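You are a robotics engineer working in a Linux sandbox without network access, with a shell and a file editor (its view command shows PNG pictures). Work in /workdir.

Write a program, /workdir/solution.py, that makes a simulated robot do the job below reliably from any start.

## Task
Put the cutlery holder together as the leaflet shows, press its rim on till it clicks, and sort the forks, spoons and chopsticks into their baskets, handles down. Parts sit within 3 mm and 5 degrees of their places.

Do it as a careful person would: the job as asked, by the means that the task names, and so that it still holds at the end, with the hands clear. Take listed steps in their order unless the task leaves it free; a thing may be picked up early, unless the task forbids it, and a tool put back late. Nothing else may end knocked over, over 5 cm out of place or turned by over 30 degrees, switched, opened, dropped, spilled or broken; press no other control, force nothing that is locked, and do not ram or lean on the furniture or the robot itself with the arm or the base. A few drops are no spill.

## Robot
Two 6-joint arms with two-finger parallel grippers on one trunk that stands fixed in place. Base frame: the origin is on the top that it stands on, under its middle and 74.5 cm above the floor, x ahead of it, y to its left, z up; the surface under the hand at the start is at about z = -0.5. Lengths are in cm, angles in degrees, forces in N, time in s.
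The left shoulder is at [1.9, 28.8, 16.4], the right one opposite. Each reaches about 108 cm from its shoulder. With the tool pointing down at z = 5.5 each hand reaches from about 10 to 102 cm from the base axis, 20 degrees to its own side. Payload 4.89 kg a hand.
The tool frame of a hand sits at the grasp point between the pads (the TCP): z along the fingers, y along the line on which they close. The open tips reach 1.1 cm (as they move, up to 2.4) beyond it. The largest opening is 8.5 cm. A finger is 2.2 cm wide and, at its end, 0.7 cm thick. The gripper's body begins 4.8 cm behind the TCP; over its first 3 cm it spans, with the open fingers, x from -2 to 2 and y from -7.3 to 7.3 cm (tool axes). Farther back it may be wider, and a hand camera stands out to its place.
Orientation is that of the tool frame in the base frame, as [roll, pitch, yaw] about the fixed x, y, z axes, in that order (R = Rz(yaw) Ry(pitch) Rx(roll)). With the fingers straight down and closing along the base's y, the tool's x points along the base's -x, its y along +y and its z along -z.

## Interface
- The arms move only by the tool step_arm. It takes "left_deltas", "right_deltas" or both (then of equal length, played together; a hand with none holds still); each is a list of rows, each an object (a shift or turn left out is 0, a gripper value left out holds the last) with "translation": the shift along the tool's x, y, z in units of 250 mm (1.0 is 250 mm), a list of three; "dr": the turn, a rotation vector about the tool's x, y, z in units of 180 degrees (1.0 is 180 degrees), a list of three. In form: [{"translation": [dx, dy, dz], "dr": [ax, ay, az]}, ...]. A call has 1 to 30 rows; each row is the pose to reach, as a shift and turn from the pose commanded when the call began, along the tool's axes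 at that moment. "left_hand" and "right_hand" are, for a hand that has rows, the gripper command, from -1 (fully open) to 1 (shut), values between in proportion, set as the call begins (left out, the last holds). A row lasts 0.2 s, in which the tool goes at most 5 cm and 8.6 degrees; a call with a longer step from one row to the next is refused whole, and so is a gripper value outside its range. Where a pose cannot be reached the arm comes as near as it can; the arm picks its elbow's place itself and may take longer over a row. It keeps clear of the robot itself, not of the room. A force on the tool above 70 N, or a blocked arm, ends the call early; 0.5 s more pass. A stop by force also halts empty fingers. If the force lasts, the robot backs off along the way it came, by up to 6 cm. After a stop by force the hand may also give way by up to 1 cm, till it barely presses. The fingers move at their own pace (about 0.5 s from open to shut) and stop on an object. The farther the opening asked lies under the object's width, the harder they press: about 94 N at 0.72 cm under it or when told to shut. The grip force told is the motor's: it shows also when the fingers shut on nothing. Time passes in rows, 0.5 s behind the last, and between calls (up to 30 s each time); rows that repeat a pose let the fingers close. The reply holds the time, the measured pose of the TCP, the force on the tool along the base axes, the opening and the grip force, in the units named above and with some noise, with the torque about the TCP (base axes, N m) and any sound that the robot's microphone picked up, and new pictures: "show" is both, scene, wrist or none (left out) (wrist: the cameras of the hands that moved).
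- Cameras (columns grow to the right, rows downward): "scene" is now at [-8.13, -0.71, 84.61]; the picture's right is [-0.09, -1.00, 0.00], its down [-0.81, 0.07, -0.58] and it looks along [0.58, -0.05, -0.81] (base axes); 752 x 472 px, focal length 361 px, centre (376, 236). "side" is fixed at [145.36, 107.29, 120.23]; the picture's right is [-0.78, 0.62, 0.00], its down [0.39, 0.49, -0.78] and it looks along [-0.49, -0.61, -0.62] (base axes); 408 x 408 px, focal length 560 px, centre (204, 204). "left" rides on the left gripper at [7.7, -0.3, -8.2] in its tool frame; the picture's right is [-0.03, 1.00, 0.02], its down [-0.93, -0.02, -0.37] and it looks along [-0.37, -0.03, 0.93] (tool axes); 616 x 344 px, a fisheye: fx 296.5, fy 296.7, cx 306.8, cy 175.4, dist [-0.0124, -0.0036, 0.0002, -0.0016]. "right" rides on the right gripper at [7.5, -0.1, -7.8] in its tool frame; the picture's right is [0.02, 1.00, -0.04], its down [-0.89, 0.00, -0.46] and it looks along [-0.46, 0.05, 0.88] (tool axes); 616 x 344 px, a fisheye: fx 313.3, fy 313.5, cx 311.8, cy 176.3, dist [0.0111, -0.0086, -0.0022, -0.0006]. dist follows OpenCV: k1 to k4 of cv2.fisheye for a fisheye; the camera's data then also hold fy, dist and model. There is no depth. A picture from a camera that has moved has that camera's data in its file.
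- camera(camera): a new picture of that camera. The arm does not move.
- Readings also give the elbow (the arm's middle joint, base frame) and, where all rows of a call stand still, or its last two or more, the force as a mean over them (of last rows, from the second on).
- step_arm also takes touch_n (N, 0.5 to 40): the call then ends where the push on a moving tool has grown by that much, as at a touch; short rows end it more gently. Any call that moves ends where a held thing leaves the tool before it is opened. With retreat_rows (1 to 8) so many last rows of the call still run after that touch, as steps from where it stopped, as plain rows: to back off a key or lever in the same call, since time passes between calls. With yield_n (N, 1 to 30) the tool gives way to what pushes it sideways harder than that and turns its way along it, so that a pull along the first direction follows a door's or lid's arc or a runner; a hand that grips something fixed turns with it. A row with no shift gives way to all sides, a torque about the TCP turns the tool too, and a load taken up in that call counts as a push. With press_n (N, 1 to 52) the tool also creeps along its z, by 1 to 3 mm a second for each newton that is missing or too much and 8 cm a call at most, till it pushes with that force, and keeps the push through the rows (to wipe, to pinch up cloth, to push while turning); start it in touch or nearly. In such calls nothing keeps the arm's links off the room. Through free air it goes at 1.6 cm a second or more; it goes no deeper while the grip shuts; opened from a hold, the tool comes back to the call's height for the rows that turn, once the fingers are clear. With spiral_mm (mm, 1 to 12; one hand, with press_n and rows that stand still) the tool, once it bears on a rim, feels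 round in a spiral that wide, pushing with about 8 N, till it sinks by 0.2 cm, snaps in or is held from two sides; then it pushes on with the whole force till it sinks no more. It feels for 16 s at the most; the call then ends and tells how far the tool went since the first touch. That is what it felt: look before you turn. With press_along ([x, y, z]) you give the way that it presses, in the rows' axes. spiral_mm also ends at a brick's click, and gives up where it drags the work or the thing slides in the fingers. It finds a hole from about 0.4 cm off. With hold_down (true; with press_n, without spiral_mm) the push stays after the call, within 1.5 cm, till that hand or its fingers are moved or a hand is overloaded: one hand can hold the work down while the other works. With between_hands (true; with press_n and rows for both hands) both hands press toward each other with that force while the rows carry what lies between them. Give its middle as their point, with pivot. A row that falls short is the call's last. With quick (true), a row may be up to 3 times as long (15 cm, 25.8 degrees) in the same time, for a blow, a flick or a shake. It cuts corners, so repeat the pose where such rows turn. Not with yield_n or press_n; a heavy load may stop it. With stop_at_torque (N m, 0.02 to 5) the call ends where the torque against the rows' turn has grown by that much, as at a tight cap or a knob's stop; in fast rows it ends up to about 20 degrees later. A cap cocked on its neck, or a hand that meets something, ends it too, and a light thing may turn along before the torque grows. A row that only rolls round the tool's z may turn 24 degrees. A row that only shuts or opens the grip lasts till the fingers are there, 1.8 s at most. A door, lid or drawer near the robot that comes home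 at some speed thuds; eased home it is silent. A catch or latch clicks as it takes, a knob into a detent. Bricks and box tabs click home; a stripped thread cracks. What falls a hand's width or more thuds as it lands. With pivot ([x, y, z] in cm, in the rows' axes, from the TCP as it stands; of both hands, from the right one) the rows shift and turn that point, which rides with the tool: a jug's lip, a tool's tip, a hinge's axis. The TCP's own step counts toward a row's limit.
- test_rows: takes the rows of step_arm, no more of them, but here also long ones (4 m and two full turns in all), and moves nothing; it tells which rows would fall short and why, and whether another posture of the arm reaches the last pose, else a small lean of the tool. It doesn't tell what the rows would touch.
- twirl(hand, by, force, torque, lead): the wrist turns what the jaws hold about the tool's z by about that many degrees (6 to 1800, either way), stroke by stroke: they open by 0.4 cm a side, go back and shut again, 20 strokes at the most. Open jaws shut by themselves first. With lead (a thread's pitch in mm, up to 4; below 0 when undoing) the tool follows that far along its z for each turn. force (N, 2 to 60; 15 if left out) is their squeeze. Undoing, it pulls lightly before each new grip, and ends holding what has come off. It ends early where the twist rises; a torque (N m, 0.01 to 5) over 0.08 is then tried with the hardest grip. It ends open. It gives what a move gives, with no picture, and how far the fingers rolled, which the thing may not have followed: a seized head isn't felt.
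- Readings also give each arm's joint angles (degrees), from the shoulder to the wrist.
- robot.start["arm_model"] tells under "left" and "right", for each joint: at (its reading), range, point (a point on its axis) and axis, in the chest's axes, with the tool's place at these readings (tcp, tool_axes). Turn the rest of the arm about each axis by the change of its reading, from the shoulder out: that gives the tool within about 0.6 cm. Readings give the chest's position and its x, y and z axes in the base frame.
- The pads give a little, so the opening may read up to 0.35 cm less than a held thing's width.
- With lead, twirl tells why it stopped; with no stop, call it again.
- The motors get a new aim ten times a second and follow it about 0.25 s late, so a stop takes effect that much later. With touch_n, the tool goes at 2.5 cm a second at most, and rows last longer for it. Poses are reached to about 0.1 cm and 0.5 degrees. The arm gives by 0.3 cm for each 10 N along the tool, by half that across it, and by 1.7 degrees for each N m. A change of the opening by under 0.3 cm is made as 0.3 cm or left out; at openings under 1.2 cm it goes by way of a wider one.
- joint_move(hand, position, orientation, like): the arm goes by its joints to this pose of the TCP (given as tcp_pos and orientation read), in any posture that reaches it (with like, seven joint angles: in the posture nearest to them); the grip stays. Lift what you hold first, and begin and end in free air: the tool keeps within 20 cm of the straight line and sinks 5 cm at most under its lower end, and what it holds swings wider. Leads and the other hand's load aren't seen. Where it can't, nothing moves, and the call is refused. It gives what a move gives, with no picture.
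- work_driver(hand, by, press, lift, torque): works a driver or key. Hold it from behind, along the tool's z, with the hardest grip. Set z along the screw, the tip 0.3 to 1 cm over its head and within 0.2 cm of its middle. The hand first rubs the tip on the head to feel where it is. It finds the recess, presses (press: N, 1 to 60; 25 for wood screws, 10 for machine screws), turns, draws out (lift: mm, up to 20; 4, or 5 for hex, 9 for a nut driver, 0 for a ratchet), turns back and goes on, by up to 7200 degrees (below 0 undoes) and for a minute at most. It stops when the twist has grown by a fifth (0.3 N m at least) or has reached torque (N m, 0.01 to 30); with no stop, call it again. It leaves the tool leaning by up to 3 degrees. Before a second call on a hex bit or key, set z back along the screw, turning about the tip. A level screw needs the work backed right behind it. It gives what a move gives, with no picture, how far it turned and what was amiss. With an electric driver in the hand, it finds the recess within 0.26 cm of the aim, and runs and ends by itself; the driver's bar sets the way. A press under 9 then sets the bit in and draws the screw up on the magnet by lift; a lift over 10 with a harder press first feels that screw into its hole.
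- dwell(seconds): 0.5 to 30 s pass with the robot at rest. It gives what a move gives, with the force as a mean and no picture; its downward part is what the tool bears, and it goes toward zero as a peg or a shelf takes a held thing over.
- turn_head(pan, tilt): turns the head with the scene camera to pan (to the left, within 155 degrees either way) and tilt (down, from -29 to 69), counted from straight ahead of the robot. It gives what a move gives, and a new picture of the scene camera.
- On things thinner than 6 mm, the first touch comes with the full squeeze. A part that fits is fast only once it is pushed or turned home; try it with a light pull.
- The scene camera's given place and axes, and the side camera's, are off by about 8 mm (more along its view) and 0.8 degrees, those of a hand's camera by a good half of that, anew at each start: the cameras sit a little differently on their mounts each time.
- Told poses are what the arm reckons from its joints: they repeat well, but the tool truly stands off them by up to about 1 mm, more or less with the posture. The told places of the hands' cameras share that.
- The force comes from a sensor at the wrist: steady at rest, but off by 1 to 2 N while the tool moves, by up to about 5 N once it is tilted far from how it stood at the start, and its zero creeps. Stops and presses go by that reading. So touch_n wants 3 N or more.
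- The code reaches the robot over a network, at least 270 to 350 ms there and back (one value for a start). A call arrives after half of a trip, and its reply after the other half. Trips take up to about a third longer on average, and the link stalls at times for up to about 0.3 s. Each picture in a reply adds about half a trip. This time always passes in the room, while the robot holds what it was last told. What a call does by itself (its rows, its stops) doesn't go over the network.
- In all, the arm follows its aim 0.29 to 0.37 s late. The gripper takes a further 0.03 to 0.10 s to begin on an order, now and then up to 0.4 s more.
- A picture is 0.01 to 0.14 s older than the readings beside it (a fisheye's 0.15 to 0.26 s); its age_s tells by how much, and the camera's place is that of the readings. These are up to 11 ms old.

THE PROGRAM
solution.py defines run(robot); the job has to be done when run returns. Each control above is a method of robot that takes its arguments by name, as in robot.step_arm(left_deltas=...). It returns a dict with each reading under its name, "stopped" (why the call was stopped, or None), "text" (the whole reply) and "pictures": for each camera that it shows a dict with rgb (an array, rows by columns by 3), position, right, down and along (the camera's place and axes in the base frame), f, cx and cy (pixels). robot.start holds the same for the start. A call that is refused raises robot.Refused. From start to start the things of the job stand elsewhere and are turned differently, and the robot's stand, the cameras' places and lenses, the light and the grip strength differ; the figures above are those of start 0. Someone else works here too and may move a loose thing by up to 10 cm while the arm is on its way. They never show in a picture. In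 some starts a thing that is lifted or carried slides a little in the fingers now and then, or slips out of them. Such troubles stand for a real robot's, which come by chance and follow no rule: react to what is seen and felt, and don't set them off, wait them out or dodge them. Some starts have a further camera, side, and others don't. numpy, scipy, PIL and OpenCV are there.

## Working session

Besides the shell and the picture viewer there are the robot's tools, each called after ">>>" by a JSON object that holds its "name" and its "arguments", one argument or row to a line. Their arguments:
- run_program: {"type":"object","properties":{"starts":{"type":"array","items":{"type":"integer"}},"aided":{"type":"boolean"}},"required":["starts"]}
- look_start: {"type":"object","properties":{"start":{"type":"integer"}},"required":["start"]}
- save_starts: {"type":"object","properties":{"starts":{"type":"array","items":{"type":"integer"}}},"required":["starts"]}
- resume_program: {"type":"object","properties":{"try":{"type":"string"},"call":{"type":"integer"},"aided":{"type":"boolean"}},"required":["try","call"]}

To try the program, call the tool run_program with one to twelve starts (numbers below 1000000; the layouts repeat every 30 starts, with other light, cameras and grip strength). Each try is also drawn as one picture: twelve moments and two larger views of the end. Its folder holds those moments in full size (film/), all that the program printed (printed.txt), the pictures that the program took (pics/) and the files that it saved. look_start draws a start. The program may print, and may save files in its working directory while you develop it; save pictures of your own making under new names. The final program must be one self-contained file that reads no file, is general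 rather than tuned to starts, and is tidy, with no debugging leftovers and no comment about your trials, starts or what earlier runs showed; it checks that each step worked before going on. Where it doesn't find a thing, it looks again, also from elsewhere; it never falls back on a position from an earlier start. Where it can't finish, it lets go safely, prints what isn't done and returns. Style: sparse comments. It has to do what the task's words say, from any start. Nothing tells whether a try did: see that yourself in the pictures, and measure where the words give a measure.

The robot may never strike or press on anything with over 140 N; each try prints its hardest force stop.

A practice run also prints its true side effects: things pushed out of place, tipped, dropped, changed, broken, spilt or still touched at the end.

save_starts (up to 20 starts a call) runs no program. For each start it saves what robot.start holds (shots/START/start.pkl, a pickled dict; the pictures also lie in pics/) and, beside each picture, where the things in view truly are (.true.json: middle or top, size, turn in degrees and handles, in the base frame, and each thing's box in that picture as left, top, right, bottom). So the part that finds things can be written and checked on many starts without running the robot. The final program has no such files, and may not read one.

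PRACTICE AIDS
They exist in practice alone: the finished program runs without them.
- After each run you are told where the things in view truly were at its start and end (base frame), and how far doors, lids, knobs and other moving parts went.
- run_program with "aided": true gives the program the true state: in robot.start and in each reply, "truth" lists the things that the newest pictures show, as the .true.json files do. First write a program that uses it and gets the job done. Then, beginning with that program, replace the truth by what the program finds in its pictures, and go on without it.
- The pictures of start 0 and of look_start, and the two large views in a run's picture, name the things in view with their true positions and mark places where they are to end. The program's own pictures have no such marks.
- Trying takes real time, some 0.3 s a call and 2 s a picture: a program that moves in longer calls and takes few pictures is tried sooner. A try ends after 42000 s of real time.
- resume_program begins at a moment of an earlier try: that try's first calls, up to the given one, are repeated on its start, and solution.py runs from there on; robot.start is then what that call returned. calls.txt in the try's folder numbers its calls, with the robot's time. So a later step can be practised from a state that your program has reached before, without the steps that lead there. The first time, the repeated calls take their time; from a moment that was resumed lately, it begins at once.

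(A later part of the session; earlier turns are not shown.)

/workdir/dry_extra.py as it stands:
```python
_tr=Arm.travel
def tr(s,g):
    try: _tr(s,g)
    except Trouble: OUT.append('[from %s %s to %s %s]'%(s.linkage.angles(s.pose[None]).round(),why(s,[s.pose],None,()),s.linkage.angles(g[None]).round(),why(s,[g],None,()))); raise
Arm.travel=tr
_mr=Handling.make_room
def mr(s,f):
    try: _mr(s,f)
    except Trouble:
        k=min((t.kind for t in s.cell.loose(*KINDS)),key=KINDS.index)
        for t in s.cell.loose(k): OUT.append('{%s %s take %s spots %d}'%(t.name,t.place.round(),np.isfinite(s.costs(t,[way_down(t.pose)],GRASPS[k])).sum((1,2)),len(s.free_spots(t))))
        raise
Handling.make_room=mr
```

```bash
cd /workdir && head -c 29000 src/60_job.py
```

```text
# ---------------------------------------------------------------- handling

class Plan:
    """Which arm takes which thing how, and the way (a row of its poses) that it then goes."""

    def __init__(self, cost=np.inf, thing=None, arm=None, grasp=None, way=None):
        self.cost, self.thing, self.arm, self.grasp, self.way = cost, thing, arm, grasp, way

    def __lt__(self, other):
        return self.cost < other.cost

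    def __bool__(self):
        return bool(np.isfinite(self.cost))


def way_down(pose, height=7):
    return np.array([shift(z=height) @ pose, pose])


class Handling:
    """Taking things up and setting them down."""

    def __init__(self, cell):
        self.cell = cell

    def costs(self, thing, ways, grasps):
        """For each arm, grasp and way how awkward it is; infinite where it can't be done."""
        costs = np.zeros((2, len(grasps), len(ways))) + [[grasp.cost] for grasp in grasps]
        for i, arm in enumerate(self.cell.arms):
            for opening in {grasp.opening for grasp in grasps}:
                chosen = [j for j, grasp in enumerate(grasps) if grasp.opening == opening]
                poses = np.array([way @ grasps[j].pose for j in chosen for way in ways])
                room = arm.room(poses, opening, [thing, "mat"])
                angles = np.nan_to_num(arm.linkage.angles(poses[:, -1]))
                strain = (((angles - [0, 10, 110, 0, 0, 0]) / [60, 45, 70, 90, 70, 170]) ** 2).sum(1)
                costs[i, chosen] += np.where(room > 0, strain + 3 * (0.8 - room).clip(0), np.inf).reshape(len(chosen), -1)
        return costs

    def grip_frame(self, thing):
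        """The thing's pose, raised as far as needed to keep the finger tips off what it lies on."""
        ground = self.cell.level
        if apply(thing.pose, thing.shape.points())[:, 2].min() < ground - 0.6 * MAT:
            ground -= MAT
        return shift(z=max(0, ground - thing.place[2])) @ thing.pose

    def choose(self, thing, grasps, ways, way_costs):
        total = self.costs(thing, [way_down(self.grip_frame(thing))], grasps) + way_costs
        i, j, k = np.unravel_index(total.argmin(), total.shape)
        return Plan(total.min(), thing, self.cell.arms[i], grasps[j], ways[k])

    def plans(self, kind, ways, dislike):
        """The best direct plan; failing that, the best plan to lay a thing where it can be taken better."""
        things = self.cell.loose(kind)
        if not things:
            raise Trouble(f"no {kind.name} was found")
        final = [grasp for grasp in GRASPS[kind] if grasp.final]
        placing = self.costs(things[0], ways, [grasp.slim() for grasp in final]) + dislike
        direct, detour = min(self.choose(thing, final, ways, placing) for thing in things), Plan()
        for thing in [] if direct else things:
            spots = self.free_spots(thing)
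            if spots:
                onward = (self.costs(thing, spots, final) + placing.min(2, keepdims=True)).min((0, 1))
                best = np.argsort(onward)[:12]
                spots = [spots[k] for k in best]
                detour = min(detour, self.choose(thing, GRASPS[kind], spots, self.costs(thing, spots, GRASPS[kind]) + onward[best]))
        return direct, detour

    def free_spots(self, thing):
        tray, points = self.cell.tray.pose, thing.shape.points(2)
        others = Boxes([box.at(other.pose) for other in self.cell.things if other is not thing for box in other.shape.boxes])
        spots = [flat(x, y, -points[:, 2].min(), yaw) for x in (12, 15, -9.5) for y in (0, -8, 8) for yaw in range(0, 360, 30)]
        return [way_down(tray @ spot) for spot in spots
                if others.distances(apply(tray @ spot, points)).min() > 2 and abs(apply(spot, points)[:, 0] - 3).max() < 16]

    def fetch(self, kind, ways, dislike=0.0):
        """Takes up a thing of this kind so that it can go one of these ways."""
        for _ in range(5):
            direct, detour = self.plans(kind, ways, dislike)
            if not (direct or detour):
                self.make_room(lambda: min(self.plans(kind, ways, dislike)))
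            elif self.take(direct or detour):
                if direct:
                    return direct.arm, direct.way
                self.set_down(detour.arm, [detour.way[-1] @ detour.grasp.pose])
        raise Trouble(f"the {kind.name} is out of reach")

    def inspect(self, arm, target, tool, distance=25):
        arm.grip(WIDEST)
        across = yaw_of(tool @ turn(z=90))
        offsets = sorted(cone(distance, 22, (across, across + 180)), key=lambda offset: np.linalg.norm(target + offset - arm.linkage.base))
        offsets += [offset for slant in (10, 30, 45, 60) for far in (30, 22) for offset in cone(far, slant, range(180, -180, -45))]
        view = arm.look(target, offsets, near=tool)
        if view is None:
            raise Trouble(f"the {arm.name} camera cannot get a close look")
        return view

    def confirm(self, thing, views):
        pose, score = thing.on_either_face(lambda face: thing.kind.refit(face, views, thing.pose))
        if score < 0.55 or agreement(thing.shape, views[-1:], pose) < 0.4:
            raise Trouble(f"the {thing.name} is not where it was")
        thing.pose = pose
        return score

    def take(self, plan):
        """False if a close look shows that the thing lies otherwise than the plan has it."""
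        arm, thing, grasp = plan.arm, plan.thing, plan.grasp
        expected = thing.pose
        views = [self.inspect(arm, apply(thing.pose, (0, 0, thing.shape.boxes[0].high[2])), thing.pose @ grasp.pose)]
        self.confirm(thing, views)
        if displacement(thing.shape, expected, thing.pose) > 2.5:
            return False
        arm.grip(grasp.opening)
        arm.travel(shift(z=5.5) @ self.grip_frame(thing) @ grasp.pose)
        self.confirm(thing, views + [arm.picture()])
        if displacement(thing.shape, expected, thing.pose) > 2.5:
            return False
        tool = self.grip_frame(thing) @ grasp.pose
        arm.glide(shift(*3.4 * thing.pose[:3, 2]) @ tool)
        if not arm.feel(tool, 5, 0.4) and isinstance(thing.kind, Piece):
            if apply(thing.pose, thing.shape.point(grasp.point[0]))[2] < self.grip_frame(thing)[2, 3] + 0.6:
                arm.feel(shift(z=-0.4) @ tool, 3, 0.1)
        if gap(arm.pose, tool)[0] < 0.7:
            error = inv(arm.pose) @ thing.pose @ grasp.pose
            arm.hold, arm.source = twist([error[0, 3], 0, error[2, 3], 0, rotvec(error)[1], 0]) @ inv(grasp.pose), arm.pose
            if max(grasp.width - 0.45, 0.26) < arm.grip(0) < grasp.width + 0.45:
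                arm.load, arm.held_width = thing, arm.width
                arm.rise(4)
                return True
        grasp.cost += 1.5
        arm.grip(grasp.opening)
        arm.rise(7)
        raise Trouble(f"the fingers missed the {thing.name}")

    def set_down(self, arm, tools):
        """Sets the load down at the first of these poses of the tool that can be reached."""
        for tool in tools:
            if sum(gap(arm.pose, shift(z=4) @ tool)) < 2 or arm.reach(shift(z=4) @ tool):
                arm.feel(tool, 4, 0.25)
                return self.let_go(arm)
        raise Trouble(f"there is no place to set the {arm.load.name} down")

    def let_go(self, arm):
        thing = arm.load
        thing.pose, arm.load = arm.pose @ arm.hold, None
        arm.grip(min(arm.width + 1.5, WIDEST))
        arm.rise(6)

    def view_load(self, arm):
        """A part shows well to the hand's own camera; a piece only from the side, to the other hand's."""
        if not isinstance(arm.load.kind, Piece):
            return [arm.picture()]
        watcher, middle = arm.other, (arm.pose @ arm.hold)[:3, 3]
        watcher.grip(WIDEST)
        views = [watcher.look(middle, [offset for far, slant in ((22, 65), (25, 50), (32, 60), (34, 40))
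                                       for offset in cone(far, slant, arm.linkage.inward * np.array(bearings))])
                 for bearings in ((125, 140, 110), (85, 70, 55))]
        if not watcher.park() or not any(views):
            raise Trouble(f"the {arm.load.name} in the hand cannot be seen")
        return [view for view in views if view]

    def check_load(self, arm):
        """Sees how the load now sits between the fingers."""
        views, thing, pose = self.view_load(arm), arm.load, arm.pose @ arm.hold
        slack = (1, 0.1, 0.5, 1, 8, 0.5) if abs(arm.hold[1, 1]) > 0.7 else (0.1, 1, 1, 5, 0.3, 0.3)

        def fit(face):
            fits = [refine(face.on_any_ground(), views, pose, slack, reaches) for reaches in ((4, 3, 2), (9, 6, 3, 2), (16, 10, 6, 3, 2))]
            if best_fit(fits)[1] < 0.7:
                slides = [twist([x, 0, z + 1, 0, pitch, 0]) @ shift(z=-1) for x in (-0.7, 0, 0.7) for z in (-0.7, 0, 0.7) for pitch in range(-24, 25, 8)]
                fits += [refine(face.on_any_ground(), views, arm.pose @ slide @ arm.hold, slack) for slide in slides]
            return best_fit(fits, 0.06)

        seen, score = thing.on_either_face(fit)
        note('load', thing.name, ps(inv(pose) @ seen), '%.2f' % score, len(views), thing.kind.faces.index(thing.shape))
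        if score < 0.4:
            raise Trouble(f"the {thing.name} is not in the hand as it was")
        if displacement(thing.shape, pose, seen) > 0.25:
            arm.hold = inv(arm.pose) @ seen

    def make_room(self, replan):
        """Slides the leaflet's stand aside, to where it hinders the arms least."""
        cell, options = self.cell, []
        start = cell.leaflet.pose
        for distance in (6, -6, 11, -11, 16, -16, 21, -21):
            goal = shift(*distance * cell.tray.pose[:3, 1]) @ start
            if abs(goal[1, 3]) < 13 and self.plan_slide(goal):
                cell.set_leaflet(goal)
                rest = [self.choose(thing, GRASPS[thing.kind], [None], 0).cost for thing in cell.loose(*KINDS)]
                options.append(Plan(replan().cost + np.minimum(rest, 10).sum() + abs(distance) / 8, way=goal))
                cell.set_leaflet(start)
        if not min(options, default=None):
            raise Trouble("there is no room to work")
        self.slide_leaflet(min(options).way)

    def plan_slide(self, goal):
        cell, leaflet = self.cell, self.cell.leaflet
        start, costs = leaflet.pose, 0
        way = [blend(start, goal, share) for share in np.linspace(0, 1, 5)]
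        foot = Boxes([LEAFLET_FOOT.at(pose) for pose in way])
        if any(foot.distances(apply(thing.pose, thing.shape.points(2))).min() < 0.3 for thing in cell.loose(*KINDS)):
            return Plan()
        for leaflet.pose in way:
            costs = costs + self.costs(None, [leaflet.pose @ SHEET @ way_down(np.eye(4), 6)], LEAFLET_GRASPS)
        leaflet.pose = start
        i, j, _ = np.unravel_index(costs.argmin(), costs.shape)
        return Plan(costs.min(), leaflet, cell.arms[i], LEAFLET_GRASPS[j], way)

    def slide_leaflet(self, goal):
        plan = self.plan_slide(goal)
        if not plan:
            raise Trouble("the leaflet cannot be moved")
        arm, leaflet, grasp = plan.arm, plan.thing, plan.grasp
        tool = leaflet.pose @ SHEET @ grasp.pose
        away = shift(*6 * (leaflet.pose @ SHEET)[:3, 2])
        arm.grip(grasp.opening)
        arm.travel(away @ tool)
        if not arm.feel(tool, 4):
            arm.grip(0)
            arm.rise(0.4)
            note('lifted', arm.reading('contact_force'), arm.reading('moment'))
            arm.feel(shift(z=0.4) @ goal @ SHEET @ grasp.pose, 15)
            arm.feel(shift(z=-0.4) @ arm.pose, 15)
            self.cell.set_leaflet(shift(*(arm.pose - tool)[:2, 3]) @ leaflet.pose)
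            arm.grip(grasp.opening)
        arm.glide(away @ arm.pose)
        note('leaflet', ps(leaflet.pose))
        arm.grip(WIDEST)
        self.cell.set_leaflet(self.cell.measure_leaflet(arm))
        note('leaflet', ps(leaflet.pose))


# ---------------------------------------------------------------- the job

class Job(Handling):
    def __init__(self, cell):
        super().__init__(cell)
        self.troubles, self.leaflet_home = 0, None

    def attempt(self, step, check, tries=5):
        """Repeats a step till the check finds it done."""
        reason = None
        for _ in range(tries):
            try:
                if reason:
                    self.tidy_up()
                    if check():
                        return
                    self.cell.look_again(130 * self.troubles)
                    self.troubles += 1
                step()
                if check():
                    return
                reason = Trouble("it did not end in its place")
            except Trouble as trouble:
                reason = trouble
            note('RETRY', reason)
            print('retry:', reason)
        raise reason

    def tidy_up(self):
        for arm in self.cell.arms:
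            if arm.load:
                self.set_down(arm, [arm.source] + [way[-1] @ inv(arm.hold) for way in self.free_spots(arm.load)])
            if arm.pose[2, 3] < self.cell.level + 16:
                arm.go(shift(z=self.cell.level + 17 - arm.pose[2, 3]) @ arm.pose)

    def nearest_arm(self, place):
        return min(self.cell.arms, key=lambda arm: np.linalg.norm(arm.pose[:3, 3] - place))

    def place_part(self, kind, seat, height):
        target = self.cell.tray.pose @ seat
        arm, (high, low) = self.fetch(kind, [way_down(target @ flat(0, 0, height, yaw), 2.5) for yaw in (0, 180)])

        def standoff():
            return (arm.pose @ arm.hold)[2, 3] - target[2, 3]

        def lower():
            touched = arm.feel(shift(z=-standoff() - 0.5) @ arm.pose, 6, 0.35)
            note('seat', ps(inv(target) @ arm.pose @ arm.hold), arm.reading('contact_force'))
            return touched and abs(standoff()) < 0.35

        arm.travel(high @ inv(arm.hold))
        for _ in range(3):
            self.check_load(arm)
            arm.glide(low @ inv(arm.hold), 1)
            arm.step([low @ inv(arm.hold)] * 2)
            if lower() or lower() or arm.press(12, spiral_mm=3) and lower():
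                return self.let_go(arm)
            arm.rise(height + 2.5 - standoff(), 1)
        raise Trouble(f"the {kind.name} does not go into its place")

    def view_holder(self, seat=np.eye(4)):
        top = apply(self.cell.tray.pose, (*seat[:2, 3], SLEEVE_HEIGHT + TRAY_FLOOR))
        arm = self.nearest_arm(top)
        arm.grip(WIDEST)
        views = [arm.look(top, cone(22, 20, bearings) + cone(28, 20, bearings)) for bearings in ((150, -150, 90), (-60, 60, -90))]
        return [view for view in views if view]

    def part_is_home(self, kind, seat):
        cell, views = self.cell, self.view_holder(seat)
        top = {SLEEVE: Thing(kind.name, SLEEVE.shape, cell.tray.pose @ seat, SLEEVE), RIM: Thing(kind.name, HOLDER.shape, cell.tray.pose, HOLDER)}
        if not cell.track_holder(views, top.get(kind)) and kind in top or not kind.sits_at(views, cell.tray.pose @ seat):
            return False
        cell.settle(kind, cell.tray.pose @ seat)
        return True

    def press_rim(self):
        """Presses on each cross bar, harder and harder till the rim has clicked."""
        arm = self.nearest_arm(self.cell.tray.place)
        arm.grip(0)
        for y in (-PITCH / 2, PITCH / 2):
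            tools = [self.cell.tray.pose @ pointing((0, y, HOLDER_HEIGHT + tip_reach(0)), yaw) for yaw in (0, 90, 180, 270)]
            tool = tools[(arm.effort(tools) + 999 * (arm.room([[shift(z=3) @ tool] for tool in tools], 0) < 0)).argmin()]
            arm.travel(shift(z=3) @ tool)
            if not arm.feel(shift(z=-0.6) @ tool, 4, 0.25) or gap(arm.pose, tool)[0] > 0.45:
                arm.rise(4)
                raise Trouble("the rim was not felt where it was seen")
            note('rim', ps(inv(tool) @ arm.pose), arm.reading('contact_force'))
            for force in (25, 35, 45, 52):
                arm.press(force, 10)
                if self.rim_has_clicked():
                    break
            note('rim', force, ps(inv(tool) @ arm.pose), arm.reading('contact_force'))
            arm.rise(3)

    def rim_has_clicked(self):
        return "snap" in self.cell.sounds or "click" in self.cell.sounds

    def way_in(self, kind, slot, swing, lean):
        """The piece's poses: beside the holder, over the slot, at its mouth, and inside."""
        return np.array([self.cell.tray.pose @ slot @ shift(x, 0, BASKET_HEIGHT + z) @ turn(x=-tilt) @ turn(z=swing) @ kind.shape.upright()
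                         for x, z, tilt in ((8.5, 3.2, lean), (0, 3.2, lean), (0, -0.5, lean), (0, -5.2, 0))])

    def place_piece(self, kind, seat, slot):
        cell, swings = self.cell, np.array([0, 4, 10, 20, 30, -10, -20])
        lean = 7 if slot[1] > 0 and kind is not CHOPSTICK else 0
        arm, way = self.fetch(kind, [self.way_in(kind, seat @ shift(*slot), swing, lean) for swing in swings], abs(swings) / 4)
        planned = cell.tray.pose
        beside, over, mouth, inside = inv(planned) @ way @ inv(kind.shape.upright())

        def tool(stage):
            return cell.tray.pose @ stage @ arm.load.shape.upright() @ inv(arm.hold)

        arm.travel(tool(beside))
        for _ in range(2):
            self.check_load(arm)
            arm.glide(tool(beside))
            if not cell.track_holder([arm.picture()], least=0.3) or displacement(TRAY.shape, planned, cell.tray.pose) > 1.5:
                raise Trouble("the holder is not where it was")
            arm.glide(tool(over))
            if not arm.feel(tool(mouth), 4, 0.25):
                arm.feel(tool(inside), 4, 0.25)
            note('in', (arm.pose - tool(inside))[:3, 3], arm.reading('contact_force'), arm.width)
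            if gap(arm.pose, tool(inside))[0] < 1.5:
                return self.leave_in_slot(arm)
            arm.glide(tool(over), 1)
            arm.glide(tool(beside))
        raise Trouble(f"the {kind.name} does not go into its slot")

    def leave_in_slot(self, arm):
        """Lets go and draws back level, just over the basket's tab, so that a head resting on the fingers slides off."""
        self.cell.things.remove(arm.load)
        arm.load = None
        arm.grip(arm.width + 0.8)
        hand, back = arm.outfit(), unit(-arm.pose[:2, 2])
        over_tab = (apply(arm.pose, hand[:, :3])[:, 2] - hand[:, 3]).min() - (self.cell.level + TRAY_FLOOR + TAB_HEIGHT)
        if over_tab < 0.7:
            arm.rise(0.8 - over_tab, 0.5)
        arm.glide(shift(*3 * back) @ arm.pose, 0.5)
        arm.glide(shift(*4 * back, 7) @ arm.pose)

    def piece_is_home(self, kind, basket, seat, slot):
        cell = self.cell
        cell.settle(kind, cell.tray.pose @ seat @ shift(*slot))
        for swing in (0, 30, -30):
            mouth = apply(cell.tray.pose @ seat, (*slot, BASKET_HEIGHT))
            arm = self.nearest_arm(mouth)
            arm.grip(WIDEST)
            view = arm.look(mouth, [offset for far in (27, 32) for slant in (20, 12, 4)
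                                    for offset in cone(far, slant, [yaw_of(cell.tray.pose) + swing])])
            if view and cell.track_holder([view], least=0.3):
                if basket.is_filled(view, cell.tray.pose @ seat, slot):
                    note('stands', kind.name, ps(cell.tray.pose), apply(seat, (*slot, 0))[:2])
                    return True
                cell.forget(kind, cell.tray.pose @ seat @ shift(*slot))
                return False
        raise Trouble("the holder is not where it was")

    def steps(self):
        """The leaflet's steps: what each is called, how it is done and how it is checked."""
        parts = [(basket, seat, SLEEVE_HEIGHT + 0.5) for basket, seat in zip(BASKETS, SEATS)]
        for kind, seat, height in [(SLEEVE, SEATS[1], 1.5), *parts, (RIM, SEATS[1] @ shift(z=RIM_SEAT), 3.1)]:
            yield f"fitting the {kind.name}", partial(self.place_part, kind, seat, height), partial(self.part_is_home, kind, seat)
        yield "pressing the rim on", self.press_rim, self.rim_has_clicked
        for kind, basket, seat in zip(PIECES, BASKETS, SEATS):
            for number, slot in enumerate(SLOTS, 1):
                yield (f"sorting {kind.name} {number}", partial(self.place_piece, kind, seat, slot),
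                       partial(self.piece_is_home, kind, basket, seat, slot))

    def begin(self, tries=3):
        try:
            self.cell.get_bearings()
            self.leaflet_home = self.cell.leaflet.pose
        except Trouble as trouble:
            note('RETRY', trouble)
            if tries == 1:
                raise
            self.begin(tries - 1)

    def empty_hands(self):
        try:
            self.tidy_up()
        except Trouble:
            for arm in self.cell.arms:
                if arm.load:
                    arm.feel(shift(z=self.cell.level - arm.pose[2, 3]) @ arm.pose, 4)
                    self.let_go(arm)

    def put_leaflet_back(self):
        for _ in range(3):
            if self.leaflet_home is None or gap(self.cell.leaflet.pose, self.leaflet_home)[0] < 2:
                return
            self.slide_leaflet(self.leaflet_home)
        raise Trouble("the leaflet is not back in its place")

    def do(self):
        left = list(self.steps())
        try:
            self.begin()
            while left:
                self.attempt(*left[0][1:])
                left.pop(0)
        except Trouble as trouble:
            print(f"Stopped: {trouble}. Not done: {', '.join(name for name, _, _ in left)}.")
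        for chore in [self.empty_hands, self.put_leaflet_back, *(arm.park for arm in self.cell.arms)] if self.cell.tray else []:
            try:
                chore()
            except Trouble as trouble:
                print(f"Not tidied up: {trouble}.")
        if not left:
            print("The holder is assembled and the cutlery is sorted.")


def run(robot):
    Job(Cell(robot)).do()
```

```bash
cd /workdir && tail -c +29001 src/60_job.py
```

```text
(no output)
```

```bash
cd /workdir && cat ed.py dbg.py build.sh dry.sh nt.sh ev.sh; ls; ls dev; cat dev/*.py | head -150
```

```text
def sub(f,a,b,n=1):
    f=_f(f); s=open(f).read(); assert a in s,(f,a); open(f,'w').write(s.replace(a,b,n))
def between(f,a,b,new):
    f=_f(f); s=open(f).read(); i=s.index(a); j=s.index(b,i) if b else len(s); open(f,'w').write(s[:i]+new+s[j:])
def _f(f):
    import glob
    return glob.glob('/workdir/src/%d_*.py'%f)[0] if isinstance(f,int) else f
import glob,pickle,json,time,os,sys
for f in sorted(glob.glob('/workdir/src/*.py')): exec(compile(open(f).read(),f,'exec'))
np.set_printoptions(suppress=True,precision=2,linewidth=170)
def loadpic(f):
    d=json.load(open(f[:-4]+'.json')); d['rgb']=cv2.imread(f)[:,:,::-1].copy(); return d
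def draw(view,items,sc=2,reach=3,gamma=0.7,crop=None):
    im=cv2.resize((255*(view.rgb.clip(0,255)/255)**gamma).astype(np.uint8)[:,:,::-1],None,fx=sc,fy=sc,interpolation=cv2.INTER_CUBIC)
    P=lambda uv:tuple(np.round(((uv+.5)*sc-.5)*16).astype(int)); al=[]
    for shape,T in items:
        f=shape.match(view,T,reach)
        for p,uv,s in zip(view.project(apply(T,f[0])),f[2],f[3]):
            cv2.circle(im,P(p),20,(0,255,255),-1,cv2.LINE_AA,4); al.append(p)
            if s>0: cv2.line(im,P(p),P(uv),(255,0,255),1,cv2.LINE_AA,4)
    if crop:
        c=(np.min(al,0)+np.max(al,0))/2*sc if al else np.array(im.shape[1::-1])/2
        im=cv2.getRectSubPix(im,crop,tuple(map(float,np.round(c)-.5)))
    return im
def sheet(ims,cols,out='/workdir/v/a.png'):
    ims=list(ims)
    h=max(i.shape[0] for i in ims);w=max(i.shape[1] for i in ims)
    ims=[cv2.copyMakeBorder(np.ascontiguousarray(i),0,h-i.shape[0],0,w-i.shape[1],0) for i in ims]
    while len(ims)%cols: ims.append(np.zeros_like(ims[0]))
    cv2.imwrite(out,np.vstack([np.hstack(ims[i:i+cols]) for i in range(0,len(ims),cols)]))
def ps(T): return '%s %s'%(T[:3,3].round(2),rotvec(T).round(1))
def label(im,t): im=np.ascontiguousarray(im); cv2.putText(im,str(t),(3,13),0,0.45,(0,255,255),1); return im
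def loadsurvey(d):
    tray,leaf,out=pickle.load(open(d+'/survey.pkl','rb')); V=[]
    for o in out:
        v=View.__new__(View); v.__dict__=o; v.rgb=v.rgb.astype(np.float32); v.blinds=Boxes([Box(*b) for b in o['blinds']]+[b.at(leaf) for b in LEAFLET.boxes]); V.append(v)
    return tray,leaf,V
SURV=sorted(os.path.dirname(f) for f in glob.glob('/workdir/runs/*/survey.pkl'))
def startof(d): return int(d.rstrip('/').split('start')[-1])
from truth import truth
class Log:
    def __init__(s,d):
        s.d=d=glob.glob('/workdir/runs/'+d)[-1] if not os.path.isdir(d) else d; s.start,s.calls=pickle.load(open(d+'/log.pkl','rb'))
    def readings(s,n):
        r=dict(s.start)
        for c in s.calls[:n]:
            if isinstance(c[2],dict): r.update(c[2])
        return r
    def tool(s,n,h):
        r=s.readings(n); T=shift(*r[h+'_tcp_pos']); T[:3,:3]=Rotation.from_euler('xyz',r[h+'_orientation'],degrees=True).as_matrix(); return T
    def pic(s,n):
        h,p=next(iter(s.calls[n-1][2]['pictures'].items())); f=sorted(glob.glob('%s/pics/*_%s.png'%(s.d,h)),key=lambda f:int(os.path.basename(f).split('_')[0]))[sum(1 for c in s.calls[:n] if isinstance(c[2],dict) and h in c[2]['pictures'])]; return h,dict(p,rgb=cv2.imread(f)[:,:,::-1].copy())
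    def shots(s): return [(n+1,c[1]['camera']) for n,c in enumerate(s.calls) if c[0]=='camera']
    def view(s,n,mount=np.eye(4)):
        r=s.readings(n); return View(s.pic(n)[1],mount,[b.at(s.tool(n,h)) for h in ('left','right') for b in finger_boxes(r[h+'_width'])])
import re
def mounts(L):
    txt=open(L.d+'/notes.txt').read(); return {m[0]:twist(np.array(eval(m[1]))) for m in re.findall(r'MOUNT (\w+) (\[.*?\])',txt)}
def P(s):
    v=np.array(re.findall(r'-?\d+\.?\d*',s),float); return twist(v)
def lview(L,n): return L.view(n,mounts(L)[L.calls[n-1][1]['camera']])
def takes(L):
    txt=open(L.d+'/notes.txt').read(); out=[]
    for n,h,name,p in re.findall(r'#(\d+) +take \((\w+),([a-z ]+)(\[.*?\]\[.*?\]),Grasp\) ->',txt):
        n=int(n); k=max(j for j in range(n) if L.calls[j][1].get(h+'_hand')==1.0); out.append((n,h,name,P(p),inv(L.tool(k,h))@P(p)))
    return out
def calls(L,a,b):
    for n in range(a,b+1):
        c=L.calls[n-1]; r=c[2]; h='left' if 'left_deltas' in c[1] else 'right'
        if c[0]=='camera': print(n,'cam',c[1]['camera']); continue
        print(n,h[0],len(c[1].get(h+'_deltas',[])),{k[-6:]:np.round(v,2) for k,v in c[1].items() if 'deltas' not in k and k!='press_along'} or '',r.get(h+'_tcp_pos'),r.get(h+'_contact_force'),r.get(h+'_width'),(r.get('stopped') or '')[11:17],r.get('heard',''))
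def piece_blinds(L,n,H):
    txt=open(L.d+'/notes.txt').read(); out=[]; K={k.name:k for k in KINDS}
    for m,name,sl in re.findall(r'#(\d+) stands (\w+) \[.*?\]\[.*?\] \[(.*?)\]',txt):
        if int(m)<n:
            k=K[name]; half=(0.3,0.3) if k is CHOPSTICK else (0.5,1.2)
            out.append(Box((-half[0],-half[1],0),(*half,np.ptp(k.shape.spine[:,0])+.4),H@shift(*map(float,sl.split()[:2]),.6)))
    for m,h,name,p,hold in takes(L):
        if m<n and not any(c[1].get(h+'_hand',1)<1 for c in L.calls[m:n]) and L.readings(n)[h+'_width']>.2:
            out+=[b.at(L.tool(n,h)@hold) for b in K[name].shape.boxes]
    return out
HOLDERS=(('019_start36',flat(43.2,1.6,.17,-5.5)),('019_start31',flat(44.9,-3.2,.37,2.7)),('019_start35',flat(47.55,3.6,.02,3.2)))
def notes(L): return open(L.d+'/notes.txt').read()
def tray0(L): return P(re.findall(r'MOUNT \w+ \[.*?\] \S+ (.*)',notes(L))[-1])
def holder(L): return P(re.findall(r'stands \w+ (\[.*?\]\[.*?\])',notes(L))[-1])
def moves(L):
    lk={h:Linkage(np.add(L.start["chest position"], L.start["arm_model"][h]["point"][0])) for h in ('left','right')}
    for n,c in enumerate(L.calls,1):
        if c[0]=='step_arm' and isinstance(c[2],dict):
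            h='left' if 'left_deltas' in c[1] else 'right'; r=c[2]
            T=shift(*r[h+'_tcp_pos']); T[:3,:3]=Rotation.from_euler('xyz',r[h+'_orientation'],degrees=True).as_matrix()
            a=lk[h].angles(T[None]); cs,rad=lk[h].spheres(a,hand_spheres(r[h+'_width'])); yield n,h,T,a[0],cs[0],rad,r
#!/bin/bash
# build.sh final | dev [extra.py]
cd /workdir
cat src/*.py > solution.py
if [ "$1" != final ]; then
  [ -n "$2" ] && cat "$2" >> solution.py
  sed -e '/^TRACE$/{r dev/trace.py' -e 'd}' dev/rec.py >> solution.py
fi
python -c "import ast;ast.parse(open('/workdir/solution.py').read())" && wc -l solution.py
#!/bin/bash
export OMP_NUM_THREADS=1 OPENBLAS_NUM_THREADS=1; cd /workdir
echo ${@:-$(seq 0 29)} | xargs -n 1 -P 2 timeout 250 python dry.py | sort -n > v/dry.txt
grep -c . v/dry.txt; grep -E 'TROUBLE|HIT|LIMIT' v/dry.txt | sed -E 's/^([0-9]+) .*( [^ ]+ [^ ]+ \[from)/\1 ..\2/' | cut -c1-400
grep -oE '^[0-9]+|SLIDE[^ ]*|cpu.*' v/dry.txt | tr '\n' ' '
#!/bin/bash
# nt.sh run [from-pattern]
sed -n "/${2:-STOCK}/,\$p" /workdir/runs/$1/notes.txt | grep -v '^    ' | sed -e 's/  */ /g' -e 's/\[ /[/g' -e 's/stopped in row [0-9]* //' -e 's/ -> None//' -e 's/; the commanded pose is now the measured one//' | grep -v "TEXT hardest" | sed -e "s, / hardest press.*so far: [0-9]*,," | cut -c1-200
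#!/bin/bash
# ev.sh run [before]: what led to each retry
./nt.sh $1 | grep -v "touch$\|STOCK\|File\|Traceback\|left the tool$" | grep -B${2:-3} "RETRY" | sed -e 's/(View\(,View\)*)//' -e 's/TROUBLE.*/T/' -e 's/,Grasp) ->//' -e 's/chopstick/ch/' | cut -c1-${3:-100}
build.sh
cam.py
dbg.py
dev
dry.py
dry.sh
dry_extra.py
ed.py
ev.sh
feas.py
layout.pkl
mont.py
mount0.pkl
nt.sh
pics
prof.py
runs
shots
solution.py
src
start0
t.py
t1.py
t10.py
t11.py
t12.py
t13.py
t2.py
t3.py
t4.py
t5.py
t6.py
t7.py
t8.py
t9.py
trays.json
truth.py
tt.py
v
base0.py
e1.py
e2.py
e3.py
e4.py
e5.py
rec.py
trace.py
import numpy as np, cv2, pickle, json
from scipy.spatial.transform import Rotation as Rot

def rz(a): return Rot.from_euler('z', a, degrees=True).as_matrix()
def ry(a): return Rot.from_euler('y', a, degrees=True).as_matrix()
def rx(a): return Rot.from_euler('x', a, degrees=True).as_matrix()
DOWN = np.diag([-1., 1., -1.])

class Arm:
    def __init__(s, robot, hand):
        s.robot, s.hand = robot, hand
        s.take(robot.start); s.cp, s.cR = s.p.copy(), s.R.copy()
    def take(s, r):
        h = s.hand
        s.r = r
        s.p = np.array(r[h+'_tcp_pos'], float)
        s.R = Rot.from_euler('xyz', r[h+'_orientation'], degrees=True).as_matrix()
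        s.F = np.array(r[h+'_contact_force']); s.w = r[h+'_width']; s.q = r[h+'_joint angles']; s.M=np.array(r[h+'_moment'])
    def move(s, p=None, R=None, v=4.0, w=8.0, grip=None, hold=0, **kw):
        p = s.cp if p is None else np.array(p, float); R = s.cR if R is None else R
        while True:
            d = s.cR.T @ (p - s.cp); rv = Rot.from_matrix(s.cR.T @ R).as_rotvec(degrees=True)
            n = max(1, int(np.ceil(max(np.linalg.norm(d)/v, np.linalg.norm(rv)/w))))
            m = min(n, 30-hold)
            rows = [dict(translation=(d*k/n/25).tolist(), dr=(rv*k/n/180).tolist()) for k in range(1, m+1)]
            if m == n: rows += [rows[-1]]*hold
            a = {s.hand+'_deltas': rows}
            if grip is not None: a[s.hand+'_hand'] = float(np.clip(1-2*grip/8.5, -1, 1))
            r = s.robot.step_arm(**a, **kw); s.take(r)
            if r['stopped'] or kw.get('press_n'):
                s.cp, s.cR = s.p.copy(), s.R.copy(); print('stopped', r['stopped']); return r
            s.cp = s.cp + s.cR @ d*m/n; s.cR = s.cR @ Rot.from_rotvec(rv*m/n, degrees=True).as_matrix()
            if np.linalg.norm(s.cp-s.p)>1.0:
                print('short',s.cp,s.p,r['text']); s.cp, s.cR = s.p.copy(), s.R.copy(); return r
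            if m == n: return r
    def shot(s):
        r = s.robot.camera(camera=s.hand); return r['pictures'][s.hand]
    def log(s,tag=''):
        print(tag,s.hand,'t',s.r['clock'],'p',s.p,'err',np.round(s.p-s.cp,2),np.round(Rot.from_matrix(s.R@s.cR.T).as_rotvec(degrees=True),2),'F',s.F,'M',s.M,'w',s.w,'q',s.q)
def run(robot):
    L, R = Arm(robot,'left'), Arm(robot,'right')
    print(robot.start.get('truth'))
    print([a for a in dir(robot) if not a.startswith('_')])
    r=R.move([50,-45,35]); print(r['text']); print(r.keys())
    L.move([50,8,32], rz(-90)@DOWN); L.log()
    L.move([50,3,32], rz(-175)@DOWN); L.log(); L.shot()
    for p,a in [([46,2,28],35),([38,10,28],35),([38,-6,28],35),([40,10,16],35),([40,-6,16],35),([33,12,27],40),([33,3,27],40),([33,-6,27],40),([36,-6,19],40),([36,4,19],40),([39,-6,11],35),([39,8,11],35)]:
        L.move(p, rz(-178)@ry(-a)@DOWN); L.log(); L.shot()
    L.move([50,3,32], rz(-175)@DOWN)
    L.move([50,8,32], rz(-90)@DOWN)
    L.move([50,8,32], DOWN)
    for p in [[46,0,18],[56,0,18],[66,0,18],[66,-2,13],[50,0,10]]:
        L.move(p); L.log(); L.shot()
    r=robot.camera(camera='left'); print(r['text'], r.get('truth'))
    L.move([50,0,20])
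    for p in [[38,36,20],[36.3,36,14],[30,36,14],[46,30,16],[58,26,10]]:
        L.move(p); L.log(); L.shot()
    L.move([50,45,35])
    r=robot.camera(camera='scene'); print(r.get('truth'))
np.set_printoptions(suppress=True,precision=2)
def O(yaw,tilt=0): return rz(yaw)@ry(-tilt)@DOWN
def run(robot):
    L, R = Arm(robot,'left'), Arm(robot,'right')
    S=[]
    def shot(A,tag):
        r=robot.camera(camera=A.hand); p=r['pictures'][A.hand]
        if not S: print(r.keys())
        S.append(dict(tag=tag,hand=A.hand,pic=p,L=(L.p,L.R,L.w),R=(R.p,R.R,R.w))); pickle.dump(S,open('e2.pkl','wb'))
    R.move([50,-50,35])
    for A,sg in ((L,-1),(R,1)):
        for p,yaw,t in [([44,-2,16],5,0),([45,-2,26],5,0),([46,-2,22],sg*60,0),([48,-2,22],sg*120,0),([46,-2,16],sg*175,0),([50,-2,14],sg*175,30),([50,-2,26],sg*90,0),([50,-2,26],0,0)]:
            A.move(p,O(yaw,t),hold=2); shot(A,'cal')
        A.move([50,-50*sg,35],O(0))
    # basket close-ups
    for p,yaw in [([44,-26,16],16),([41,-26,13],16),([41,-24,15],100),([41,-45,16],20),([38,-45,14],20),([38,-44,15],110)]:
        R.move(p,O(yaw),hold=2); shot(R,'basket')
    R.move([50,-50,35],O(0))
    for p,yaw in [([39,36,16],0),([36,34,15],-90)]:
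        L.move(p,O(yaw),hold=2); shot(L,'basket')
    # cutlery side views
    L.move([58,40,25],O(-90))
    for p,yaw,t in [([58,26,12],-90,0),([58,26,11],-90,35),([58,24,9],-90,50),([59,33,9],-90,50)]:
        L.move(p,O(yaw,t),hold=2); L.log(); shot(L,'side')
    L.move([58,20,25],O(-90))
    # touches
    L.move([56,8,15],O(-85),grip=0)
    for p in [[56,8],[50.2,-1.4],[50.2+3.85,-1.4+0.33],[40.2+3.3,-2.2+.3]]:
        L.move(p+[5],hold=1); L.log()
        r=L.move(p+[1.5],v=0.15,touch_n=4); L.log('touch'); 
        L.move(p+[8])
    shot(L,'closed')
    # tray width
    L.move([50.2,-1.4,6],grip=8.5,hold=3); shot(L,'tray')
    L.move([40.2,-2.2,6],grip=8.5,hold=3); shot(L,'rim')
    L.move([40.2,-2.2,1.9],v=0.3,touch_n=5); L.log()
    L.move(grip=7.0,hold=4); L.log('rim'); shot(L,'rimheld')
    L.move([42,-2.2,15],v=2,hold=3); L.log('rim up')
    L.move([52,2,28],O(-90,45),hold=3); L.log('rim up')
    R.move([52,-22,28],O(90,0))
    for p,t in [([52,-20,22],60),([52,-14,14],65),([56,-16,16],65)]:
        R.move(p,O(90,t),hold=2); R.log(); shot(R,'rimunder')
    R.move([52,-30,28],O(90,30))
    L.move([42,-2.2,15],O(-85))
    L.move([40.2,-2.2,4]); L.move([40.2,-2.2,1.9],v=0.3,touch_n=5); L.move(grip=8.5,hold=3); L.move([40.2,-2.2,8])
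    # is the tray loose?
    L.move([50.2,-1.4,8],grip=0,hold=3); L.move([50.2,-1.4,3.4],v=0.3,touch_n=5); L.log()
    L.move([54.2,-1.4,3.4],v=0.15,touch_n=8); L.log('push'); L.move([52,-1.4,8]); L.move([46,-2,22],O(-60),hold=2,grip=8.5); shot(L,'after')
np.set_printoptions(suppress=True,precision=2)
def O(yaw,tilt=0): return rz(yaw)@ry(-tilt)@DOWN
def run(robot):
    L, R = Arm(robot,'left'), Arm(robot,'right')
    R.move([30,-5,40],O(120,50))
    L.move([53,26.6,32])
    for z in range(29,4,-3):
        r=L.move([55,26.6,z],v=0.25,touch_n=5); print(L.p,L.q[:2],L.F,r['left_elbow'])
        if r['stopped']: print(r['text']); break
    R.shot()
    robot.camera(camera='scene')
    L.move([36,26.6,25])
    for y in range(30,60,3):
        r=L.move([36,y,25],v=0.25,touch_n=5); print(L.p,L.q[:2],L.F)
        if r['stopped']: break
    R.shot()
    robot.camera(camera='scene')
    L.move([30,26.6,32])

def run(robot):
    L,R=Arm(robot,'left'),Arm(robot,'right'); S=[]
    def shot(a,tag):
        S.append(dict(tag=tag,hand=a.hand,pic=a.shot(),L=(L.p,L.R,L.w),R=(R.p,R.R,R.w)))
    L.move([55,10,22],DOWN,hold=1)
    R.move([55,-16,32],rz(90)@ry(-70)@DOWN,hold=1); shot(R,'a')
    L.move([55,10,22],DOWN,hold=3,grip=1); shot(R,'b')
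    L.move([55,10,22],rz(-90)@DOWN,hold=1); shot(R,'c')
    L.move([55,10,22],rz(-90)@DOWN,hold=3,grip=8.5); shot(R,'d')
    L.move([55,10,22],rz(90)@DOWN,hold=3,grip=3); shot(R,'e')
    L.move([55,14,12],rz(0)@DOWN,hold=3,grip=3); shot(R,'f')
    pickle.dump(S,open('e4.pkl','wb'))

def run(robot):
    cell=Cell(robot); cell.get_bearings(); note(ps(cell.tray.pose),ps(cell.leaflet.pose))
    out=[]
    for arm in sorted(cell.arms,key=lambda a:abs(a.pose[1,3])):
        s=-arm.linkage.inward
        for x,y,h in ((4,6,42),(9,31,34),(-7,36,40)):
            v=arm.look(apply(cell.tray.pose,(x,s*y,0)),cone(h,10,[180])+cone(h,25,[-s*90,180])+cone(h+5,40,[-s*90,-s*135]))
            note('look',len(_LOG),v is not None,ps(arm.pose))
            if v: v.rgb=v.rgb.astype(np.uint8); out.append(dict(v.__dict__,blinds=[(b.low,b.high,b.pose) for b in v.blinds]))
        arm.park()
    _pk.dump((cell.tray.pose,cell.leaflet.pose,out),open('survey.pkl','wb'))
```

```bash
cd /workdir && cat dev/rec.py dev/trace.py dry.py; head -30 t1.py
```

```text
# ---- development only
import pickle as _pk, traceback as _tb, time as _tm
np.set_printoptions(suppress=True, precision=2, linewidth=170)
_LOG = []
def ps(T): return 'None' if T is None else '%s%s' % (T[:3, 3].round(2), rotvec(T).round(1))
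_NOTES = []
def note(*a): _NOTES.append('#%d ' % len(_LOG) + ' '.join(map(str, a)))
class _Rec:
    def __init__(s, robot): s._r = robot; s.start = robot.start; s.Refused = robot.Refused
    def __getattr__(s, n):
        def f(**k):
            try: r = getattr(s._r, n)(**k)
            except s.Refused as e:
                _LOG.append((n, k, str(e))); note('REFUSED', e); raise
            c = dict(r); c['pictures'] = {a: {x: y for x, y in p.items() if x != 'rgb'} for a, p in (r.get('pictures') or {}).items()}
            _LOG.append((n, k, c))
            extra = [l for l in r['text'].split('\n') if l and not l.startswith(('left', 'right', 'clock', 'chest', 'head', 'taken', 'truth'))]
            if extra: note('TEXT', ' / '.join(extra).replace("the force on the tool changed by as much as was asked; the commanded pose now lies on the row's line, as far along as the tool got", 'touch')[:300])
            return r
        return f
def _fmt(x):
    if isinstance(x, np.ndarray) and x.shape == (4, 4): return ps(x)
    if isinstance(x, (list, tuple)): return '(' + ','.join(map(_fmt, x[:6])) + ')'
    if isinstance(x, (float, np.floating)): return '%.2f' % x
    if hasattr(x, 'name'): return x.name + (ps(x.pose) if isinstance(x, Thing) else '')
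    return str(x)[:80] if isinstance(x, (str, int, np.ndarray, np.bool_, type(None))) else type(x).__name__
def _trace(cls, names):
    for n in names.split():
        if not hasattr(cls, n): continue
        def mk(n, f):
            def g(s, *a, **k):
                try: r = f(s, *a, **k)
                except Trouble as e: note(n, _fmt(a), 'TROUBLE', e); raise
                note(getattr(s, 'name', ''), n, _fmt(a), '->', _fmt(r)); return r
            return g
        setattr(cls, n, mk(n, getattr(cls, n)))
TRACE
_run = run
def run(robot):
    t = _tm.time(); c = _tm.process_time()
    try: _run(_Rec(robot))
    except Exception: print(_tb.format_exc().splitlines()[-1]); note(_tb.format_exc())
    finally:
        _pk.dump((robot.start, _LOG), open('log.pkl', 'wb')); open('notes.txt', 'w').write('\n'.join(_NOTES) + '\n')
        print('real %.0f s, cpu %.0f s' % (_tm.time() - t, _tm.process_time() - c))
_trace(Cell,'touch_tray')
_trace(Handling,'confirm set_down slide_leaflet')
_g = Arm.grip
def _grip(s, w):
    r = _g(s, w)
    if w == 0: note('shut', s.name, r)
    return r
Arm.grip = _grip
_fm = Cell.fit_mount
def _fit_mount(s, arm, *a):
    r = _fm(s, arm, *a); note('MOUNT', arm.name, np.r_[arm.mount[:3, 3], rotvec(arm.mount)].round(4).tolist(), '%.2f' % r, ps(s.tray.pose)); return r
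Cell.fit_mount = _fit_mount
_tk = Handling.take
def _take(s, p):
    note('PLAN', p.thing.name, p.arm.name, 'tilt %.0f' % -np.degrees(np.arcsin(p.grasp.pose[2, 0])), 'open', p.grasp.opening, 'cost %.1f' % p.cost)
    r = _tk(s, p); note('take (%s,%s,Grasp) ->' % (p.arm.name, _fmt(p.thing)) if r else 'REPLAN'); return r
Handling.take = _take
_ts = Cell.take_stock
def _stock(s, *a, **k):
    _ts(s, *a, **k); note('STOCK', ' '.join('%s(%.0f,%.0f,%.1f)' % (t.name[:2], *t.place[:2], t.place[2] - s.level) for t in s.loose(*KINDS)))
Cell.take_stock = _stock
# kinematic dry run: no pictures, ideal execution
from feas import *
import traceback
import builtins; builtins.note=lambda *a:None
class Fake(FR):
    def __init__(s,i): super().__init__(i); s.n=0; s.t=0
    def step_arm(s,**k):
        r={'stopped':None,'text':'','heard':'snap'}; s.n+=1
        for a in s.cell.arms:
            rows=k.get(a.name+'_deltas')
            if not rows: continue
            s.t+=.2*len(rows)+.9
            Ts=[a.pose@twist(np.r_[np.array(d['translation'])*25,np.array(d['dr'])*180]) for d in rows]; T=Ts[-1]
            assert len(rows)<=30 and all(gap(A,B)[0]<=5 and gap(A,B)[1]<=8.6 for A,B in zip([a.pose]+Ts,Ts))
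            if 'touch_n' not in k:
                ang=a.linkage.angles(np.array(Ts))
                if not a.linkage.allows(ang).all(): OUT.append('LIMIT@'+traceback.extract_stack()[-6].name)
                else:
                    c,rad=a.linkage.spheres(ang,a.outfit()); d=(Boxes([b.at(s.cell.leaflet.pose) for b in LEAFLET.boxes]).distances(c)-rad).min()
                    o=a.clearance(Ts)[:,-1].min()
                    if (d<-.3 and a.width!=.2) or o<-.5: OUT.append('HIT%.1f/%.1f@%s'%(d,o,traceback.extract_stack()[-6].name))
            r[a.name+'_tcp_pos']=T[:3,3]; r[a.name+'_orientation']=Rotation.from_matrix(T[:3,:3]).as_euler('xyz',degrees=True)
            if a.name+'_hand' in k: r[a.name+'_width']=(1-k[a.name+'_hand'])*4.25 or s.w
        return r
OUT=[]
class FV:
    project=lambda s,p:p
    sample=lambda s,p:np.full(p.shape,200.)
Arm.picture=lambda s:FV()
Cell.track_holder=lambda *a,**k:True
Basket.is_filled=lambda *a:True
Kind.sits_at=Basket.sits_at=lambda s,v,p:len(v)>0
_fe=Arm.feel
def fe(s,g,force=5,pace=.5):
    if force==6 and s.load: _fe(s,shift(z=.5)@g); return True
    if traceback.extract_stack()[-2].name=='press_rim': _fe(s,shift(z=.6)@g); return True
    return _fe(s,g,force,pace)
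Arm.feel=fe
Handling.confirm=lambda *a,**k:1
def cl(s,arm):
    if len(s.view_load(arm))==1 and isinstance(arm.load.kind,Piece): OUT[-1]+='!'
Handling.check_load=cl
import dbg
dbg.refine=lambda shape,views,T,*a,**k:(T,1.0 if views else 0)
_ml=Cell.measure_leaflet
def ml(s,*a): _ml(s,*a); return s.leaflet.pose
Cell.measure_leaflet=ml
_sl=Handling.slide_leaflet
def sl(s,g): OUT.append('SLIDE%+.0f'%(g[1,3]-s.cell.leaflet.pose[1,3])); s.cell.robot.w=.2; _sl(s,g)
Handling.slide_leaflet=sl
_t=Handling.take
def take(s,p):
    s.cell.robot.w=p.grasp.width; OUT.append('%s%s%d'%(p.thing.name[:2],p.arm.name[0].upper(),-round(np.degrees(np.arcsin(p.grasp.pose[2,0]))))); return _t(s,p)
Handling.take=take
def att(s,step,check):
    try: step(),check() or OUT.append('TROUBLE-check')
    except Trouble as e: OUT.append('TROUBLE %s %s'%(e,[f.name for f in traceback.extract_tb(e.__traceback__)][1:])); raise
Job.attempt=att
dbg.print=lambda t:OUT.append('TROUBLE'+t) if 'tidied' in t else 0
_d=Handling.set_down
def sd(s,arm,*a): OUT[-1]+='>'; return _d(s,arm,*a)
Handling.set_down=sd
Cell.get_bearings=lambda s:None
if os.path.exists('dry_extra.py'): exec(open('dry_extra.py').read())
for i in map(int,sys.argv[1:]):
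    c=world(i); c.robot=Fake(i); c.robot.cell=c; OUT.clear(); t0=time.time()
    try: Job(c).do()
    except Trouble as e: OUT.append('TROUBLE %s %s'%(e,[f.name for f in traceback.extract_tb(e.__traceback__)][2:]))
    print(i,' '.join(OUT).replace('> ','>'),'| %ds cpu %d'%(c.robot.t,time.time()-t0),flush=True)
from dbg import *
import builtins; builtins.note=lambda *a:None
def surveys(L):
    txt=notes(L); n=int(re.search(r'#(\d+) STOCK',txt)[1]); sh=[k for k,h in L.shots() if k<=n]
    last=L.calls[sh[-1]-1][1]['camera']; a=[k for k in sh if L.calls[k-1][1]['camera'] not in (last,'scene')]
    return [lview(L,k) for k in a[-3:]+sh[-3:]]
def mk(b,w):
    fun=(0.88,0.88) if b.channel==1 else (0.97,1.24)
    top=lambda x,y:(abs(x)<3)&(abs(y)<3.6)&((abs(abs(x)-SLOT_X)>fun[0])|(abs(abs(y)-SLOT_Y)>fun[1]))
    def col(rgb):
        o=np.delete(rgb,b.channel,-1); return ((rgb[...,b.channel]-w[0]*o.max(-1)-w[1]*o.min(-1))/(cv2.dilate(rgb[...,b.channel],np.ones((9,9)))+10)).clip(0,w[2])*3
    return Stencil(top,8.0,col,range(-90,90,10))
W=((.7,.45,9),(.5,.5,9),(.5,.5,.3),(.4,.5,.35))
S={(b,w):mk(b,w) for b in BASKETS for w in W}; R={k:[] for k in S}; C={b:[] for b in BASKETS}
for d in sorted(glob.glob('runs/01[789]_*')+glob.glob('runs/020_*')):
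    L=Log(d)
    if 'STOCK' not in notes(L): continue
    V=surveys(L); H=tray0(L)
    for b in BASKETS:
        m=re.search(b.name[:2]+r'\((-?\d+),(-?\d+),',notes(L))
        if not m: continue
        p=np.array(m.groups(),float)
        for w in W:
            G=S[b,w].guesses(V,H[:3,3],(32,62),12); ok=[k for k,g in enumerate(G) if np.linalg.norm(g[0][:2,3]-p)<2.6]
            R[b,w].append((ok[0],G[ok[0]][1]) if ok else (99,0))
        for v in V:
            P_=apply(G[ok[0]][0] if ok else shift(*p),level_grid(2.5,3,.5)+(0,0,8.3))
            if v.sees(P_).all(): C[b].append([np.percentile(k.tint(v.sample(v.project(P_))),60) for k in BASKETS])
for (b,w),v in R.items(): v=np.array(v); print(b.name,w,np.sort(v[:,0])[::-1][:4],np.sort(v[:,1])[:4])
for i,b in enumerate(BASKETS): c=np.array(C[b]); print(b.name,len(c),np.sort(c[:,i])[:8],np.sort(c[:,i]-np.delete(c,i,1).max(1))[:8])
```

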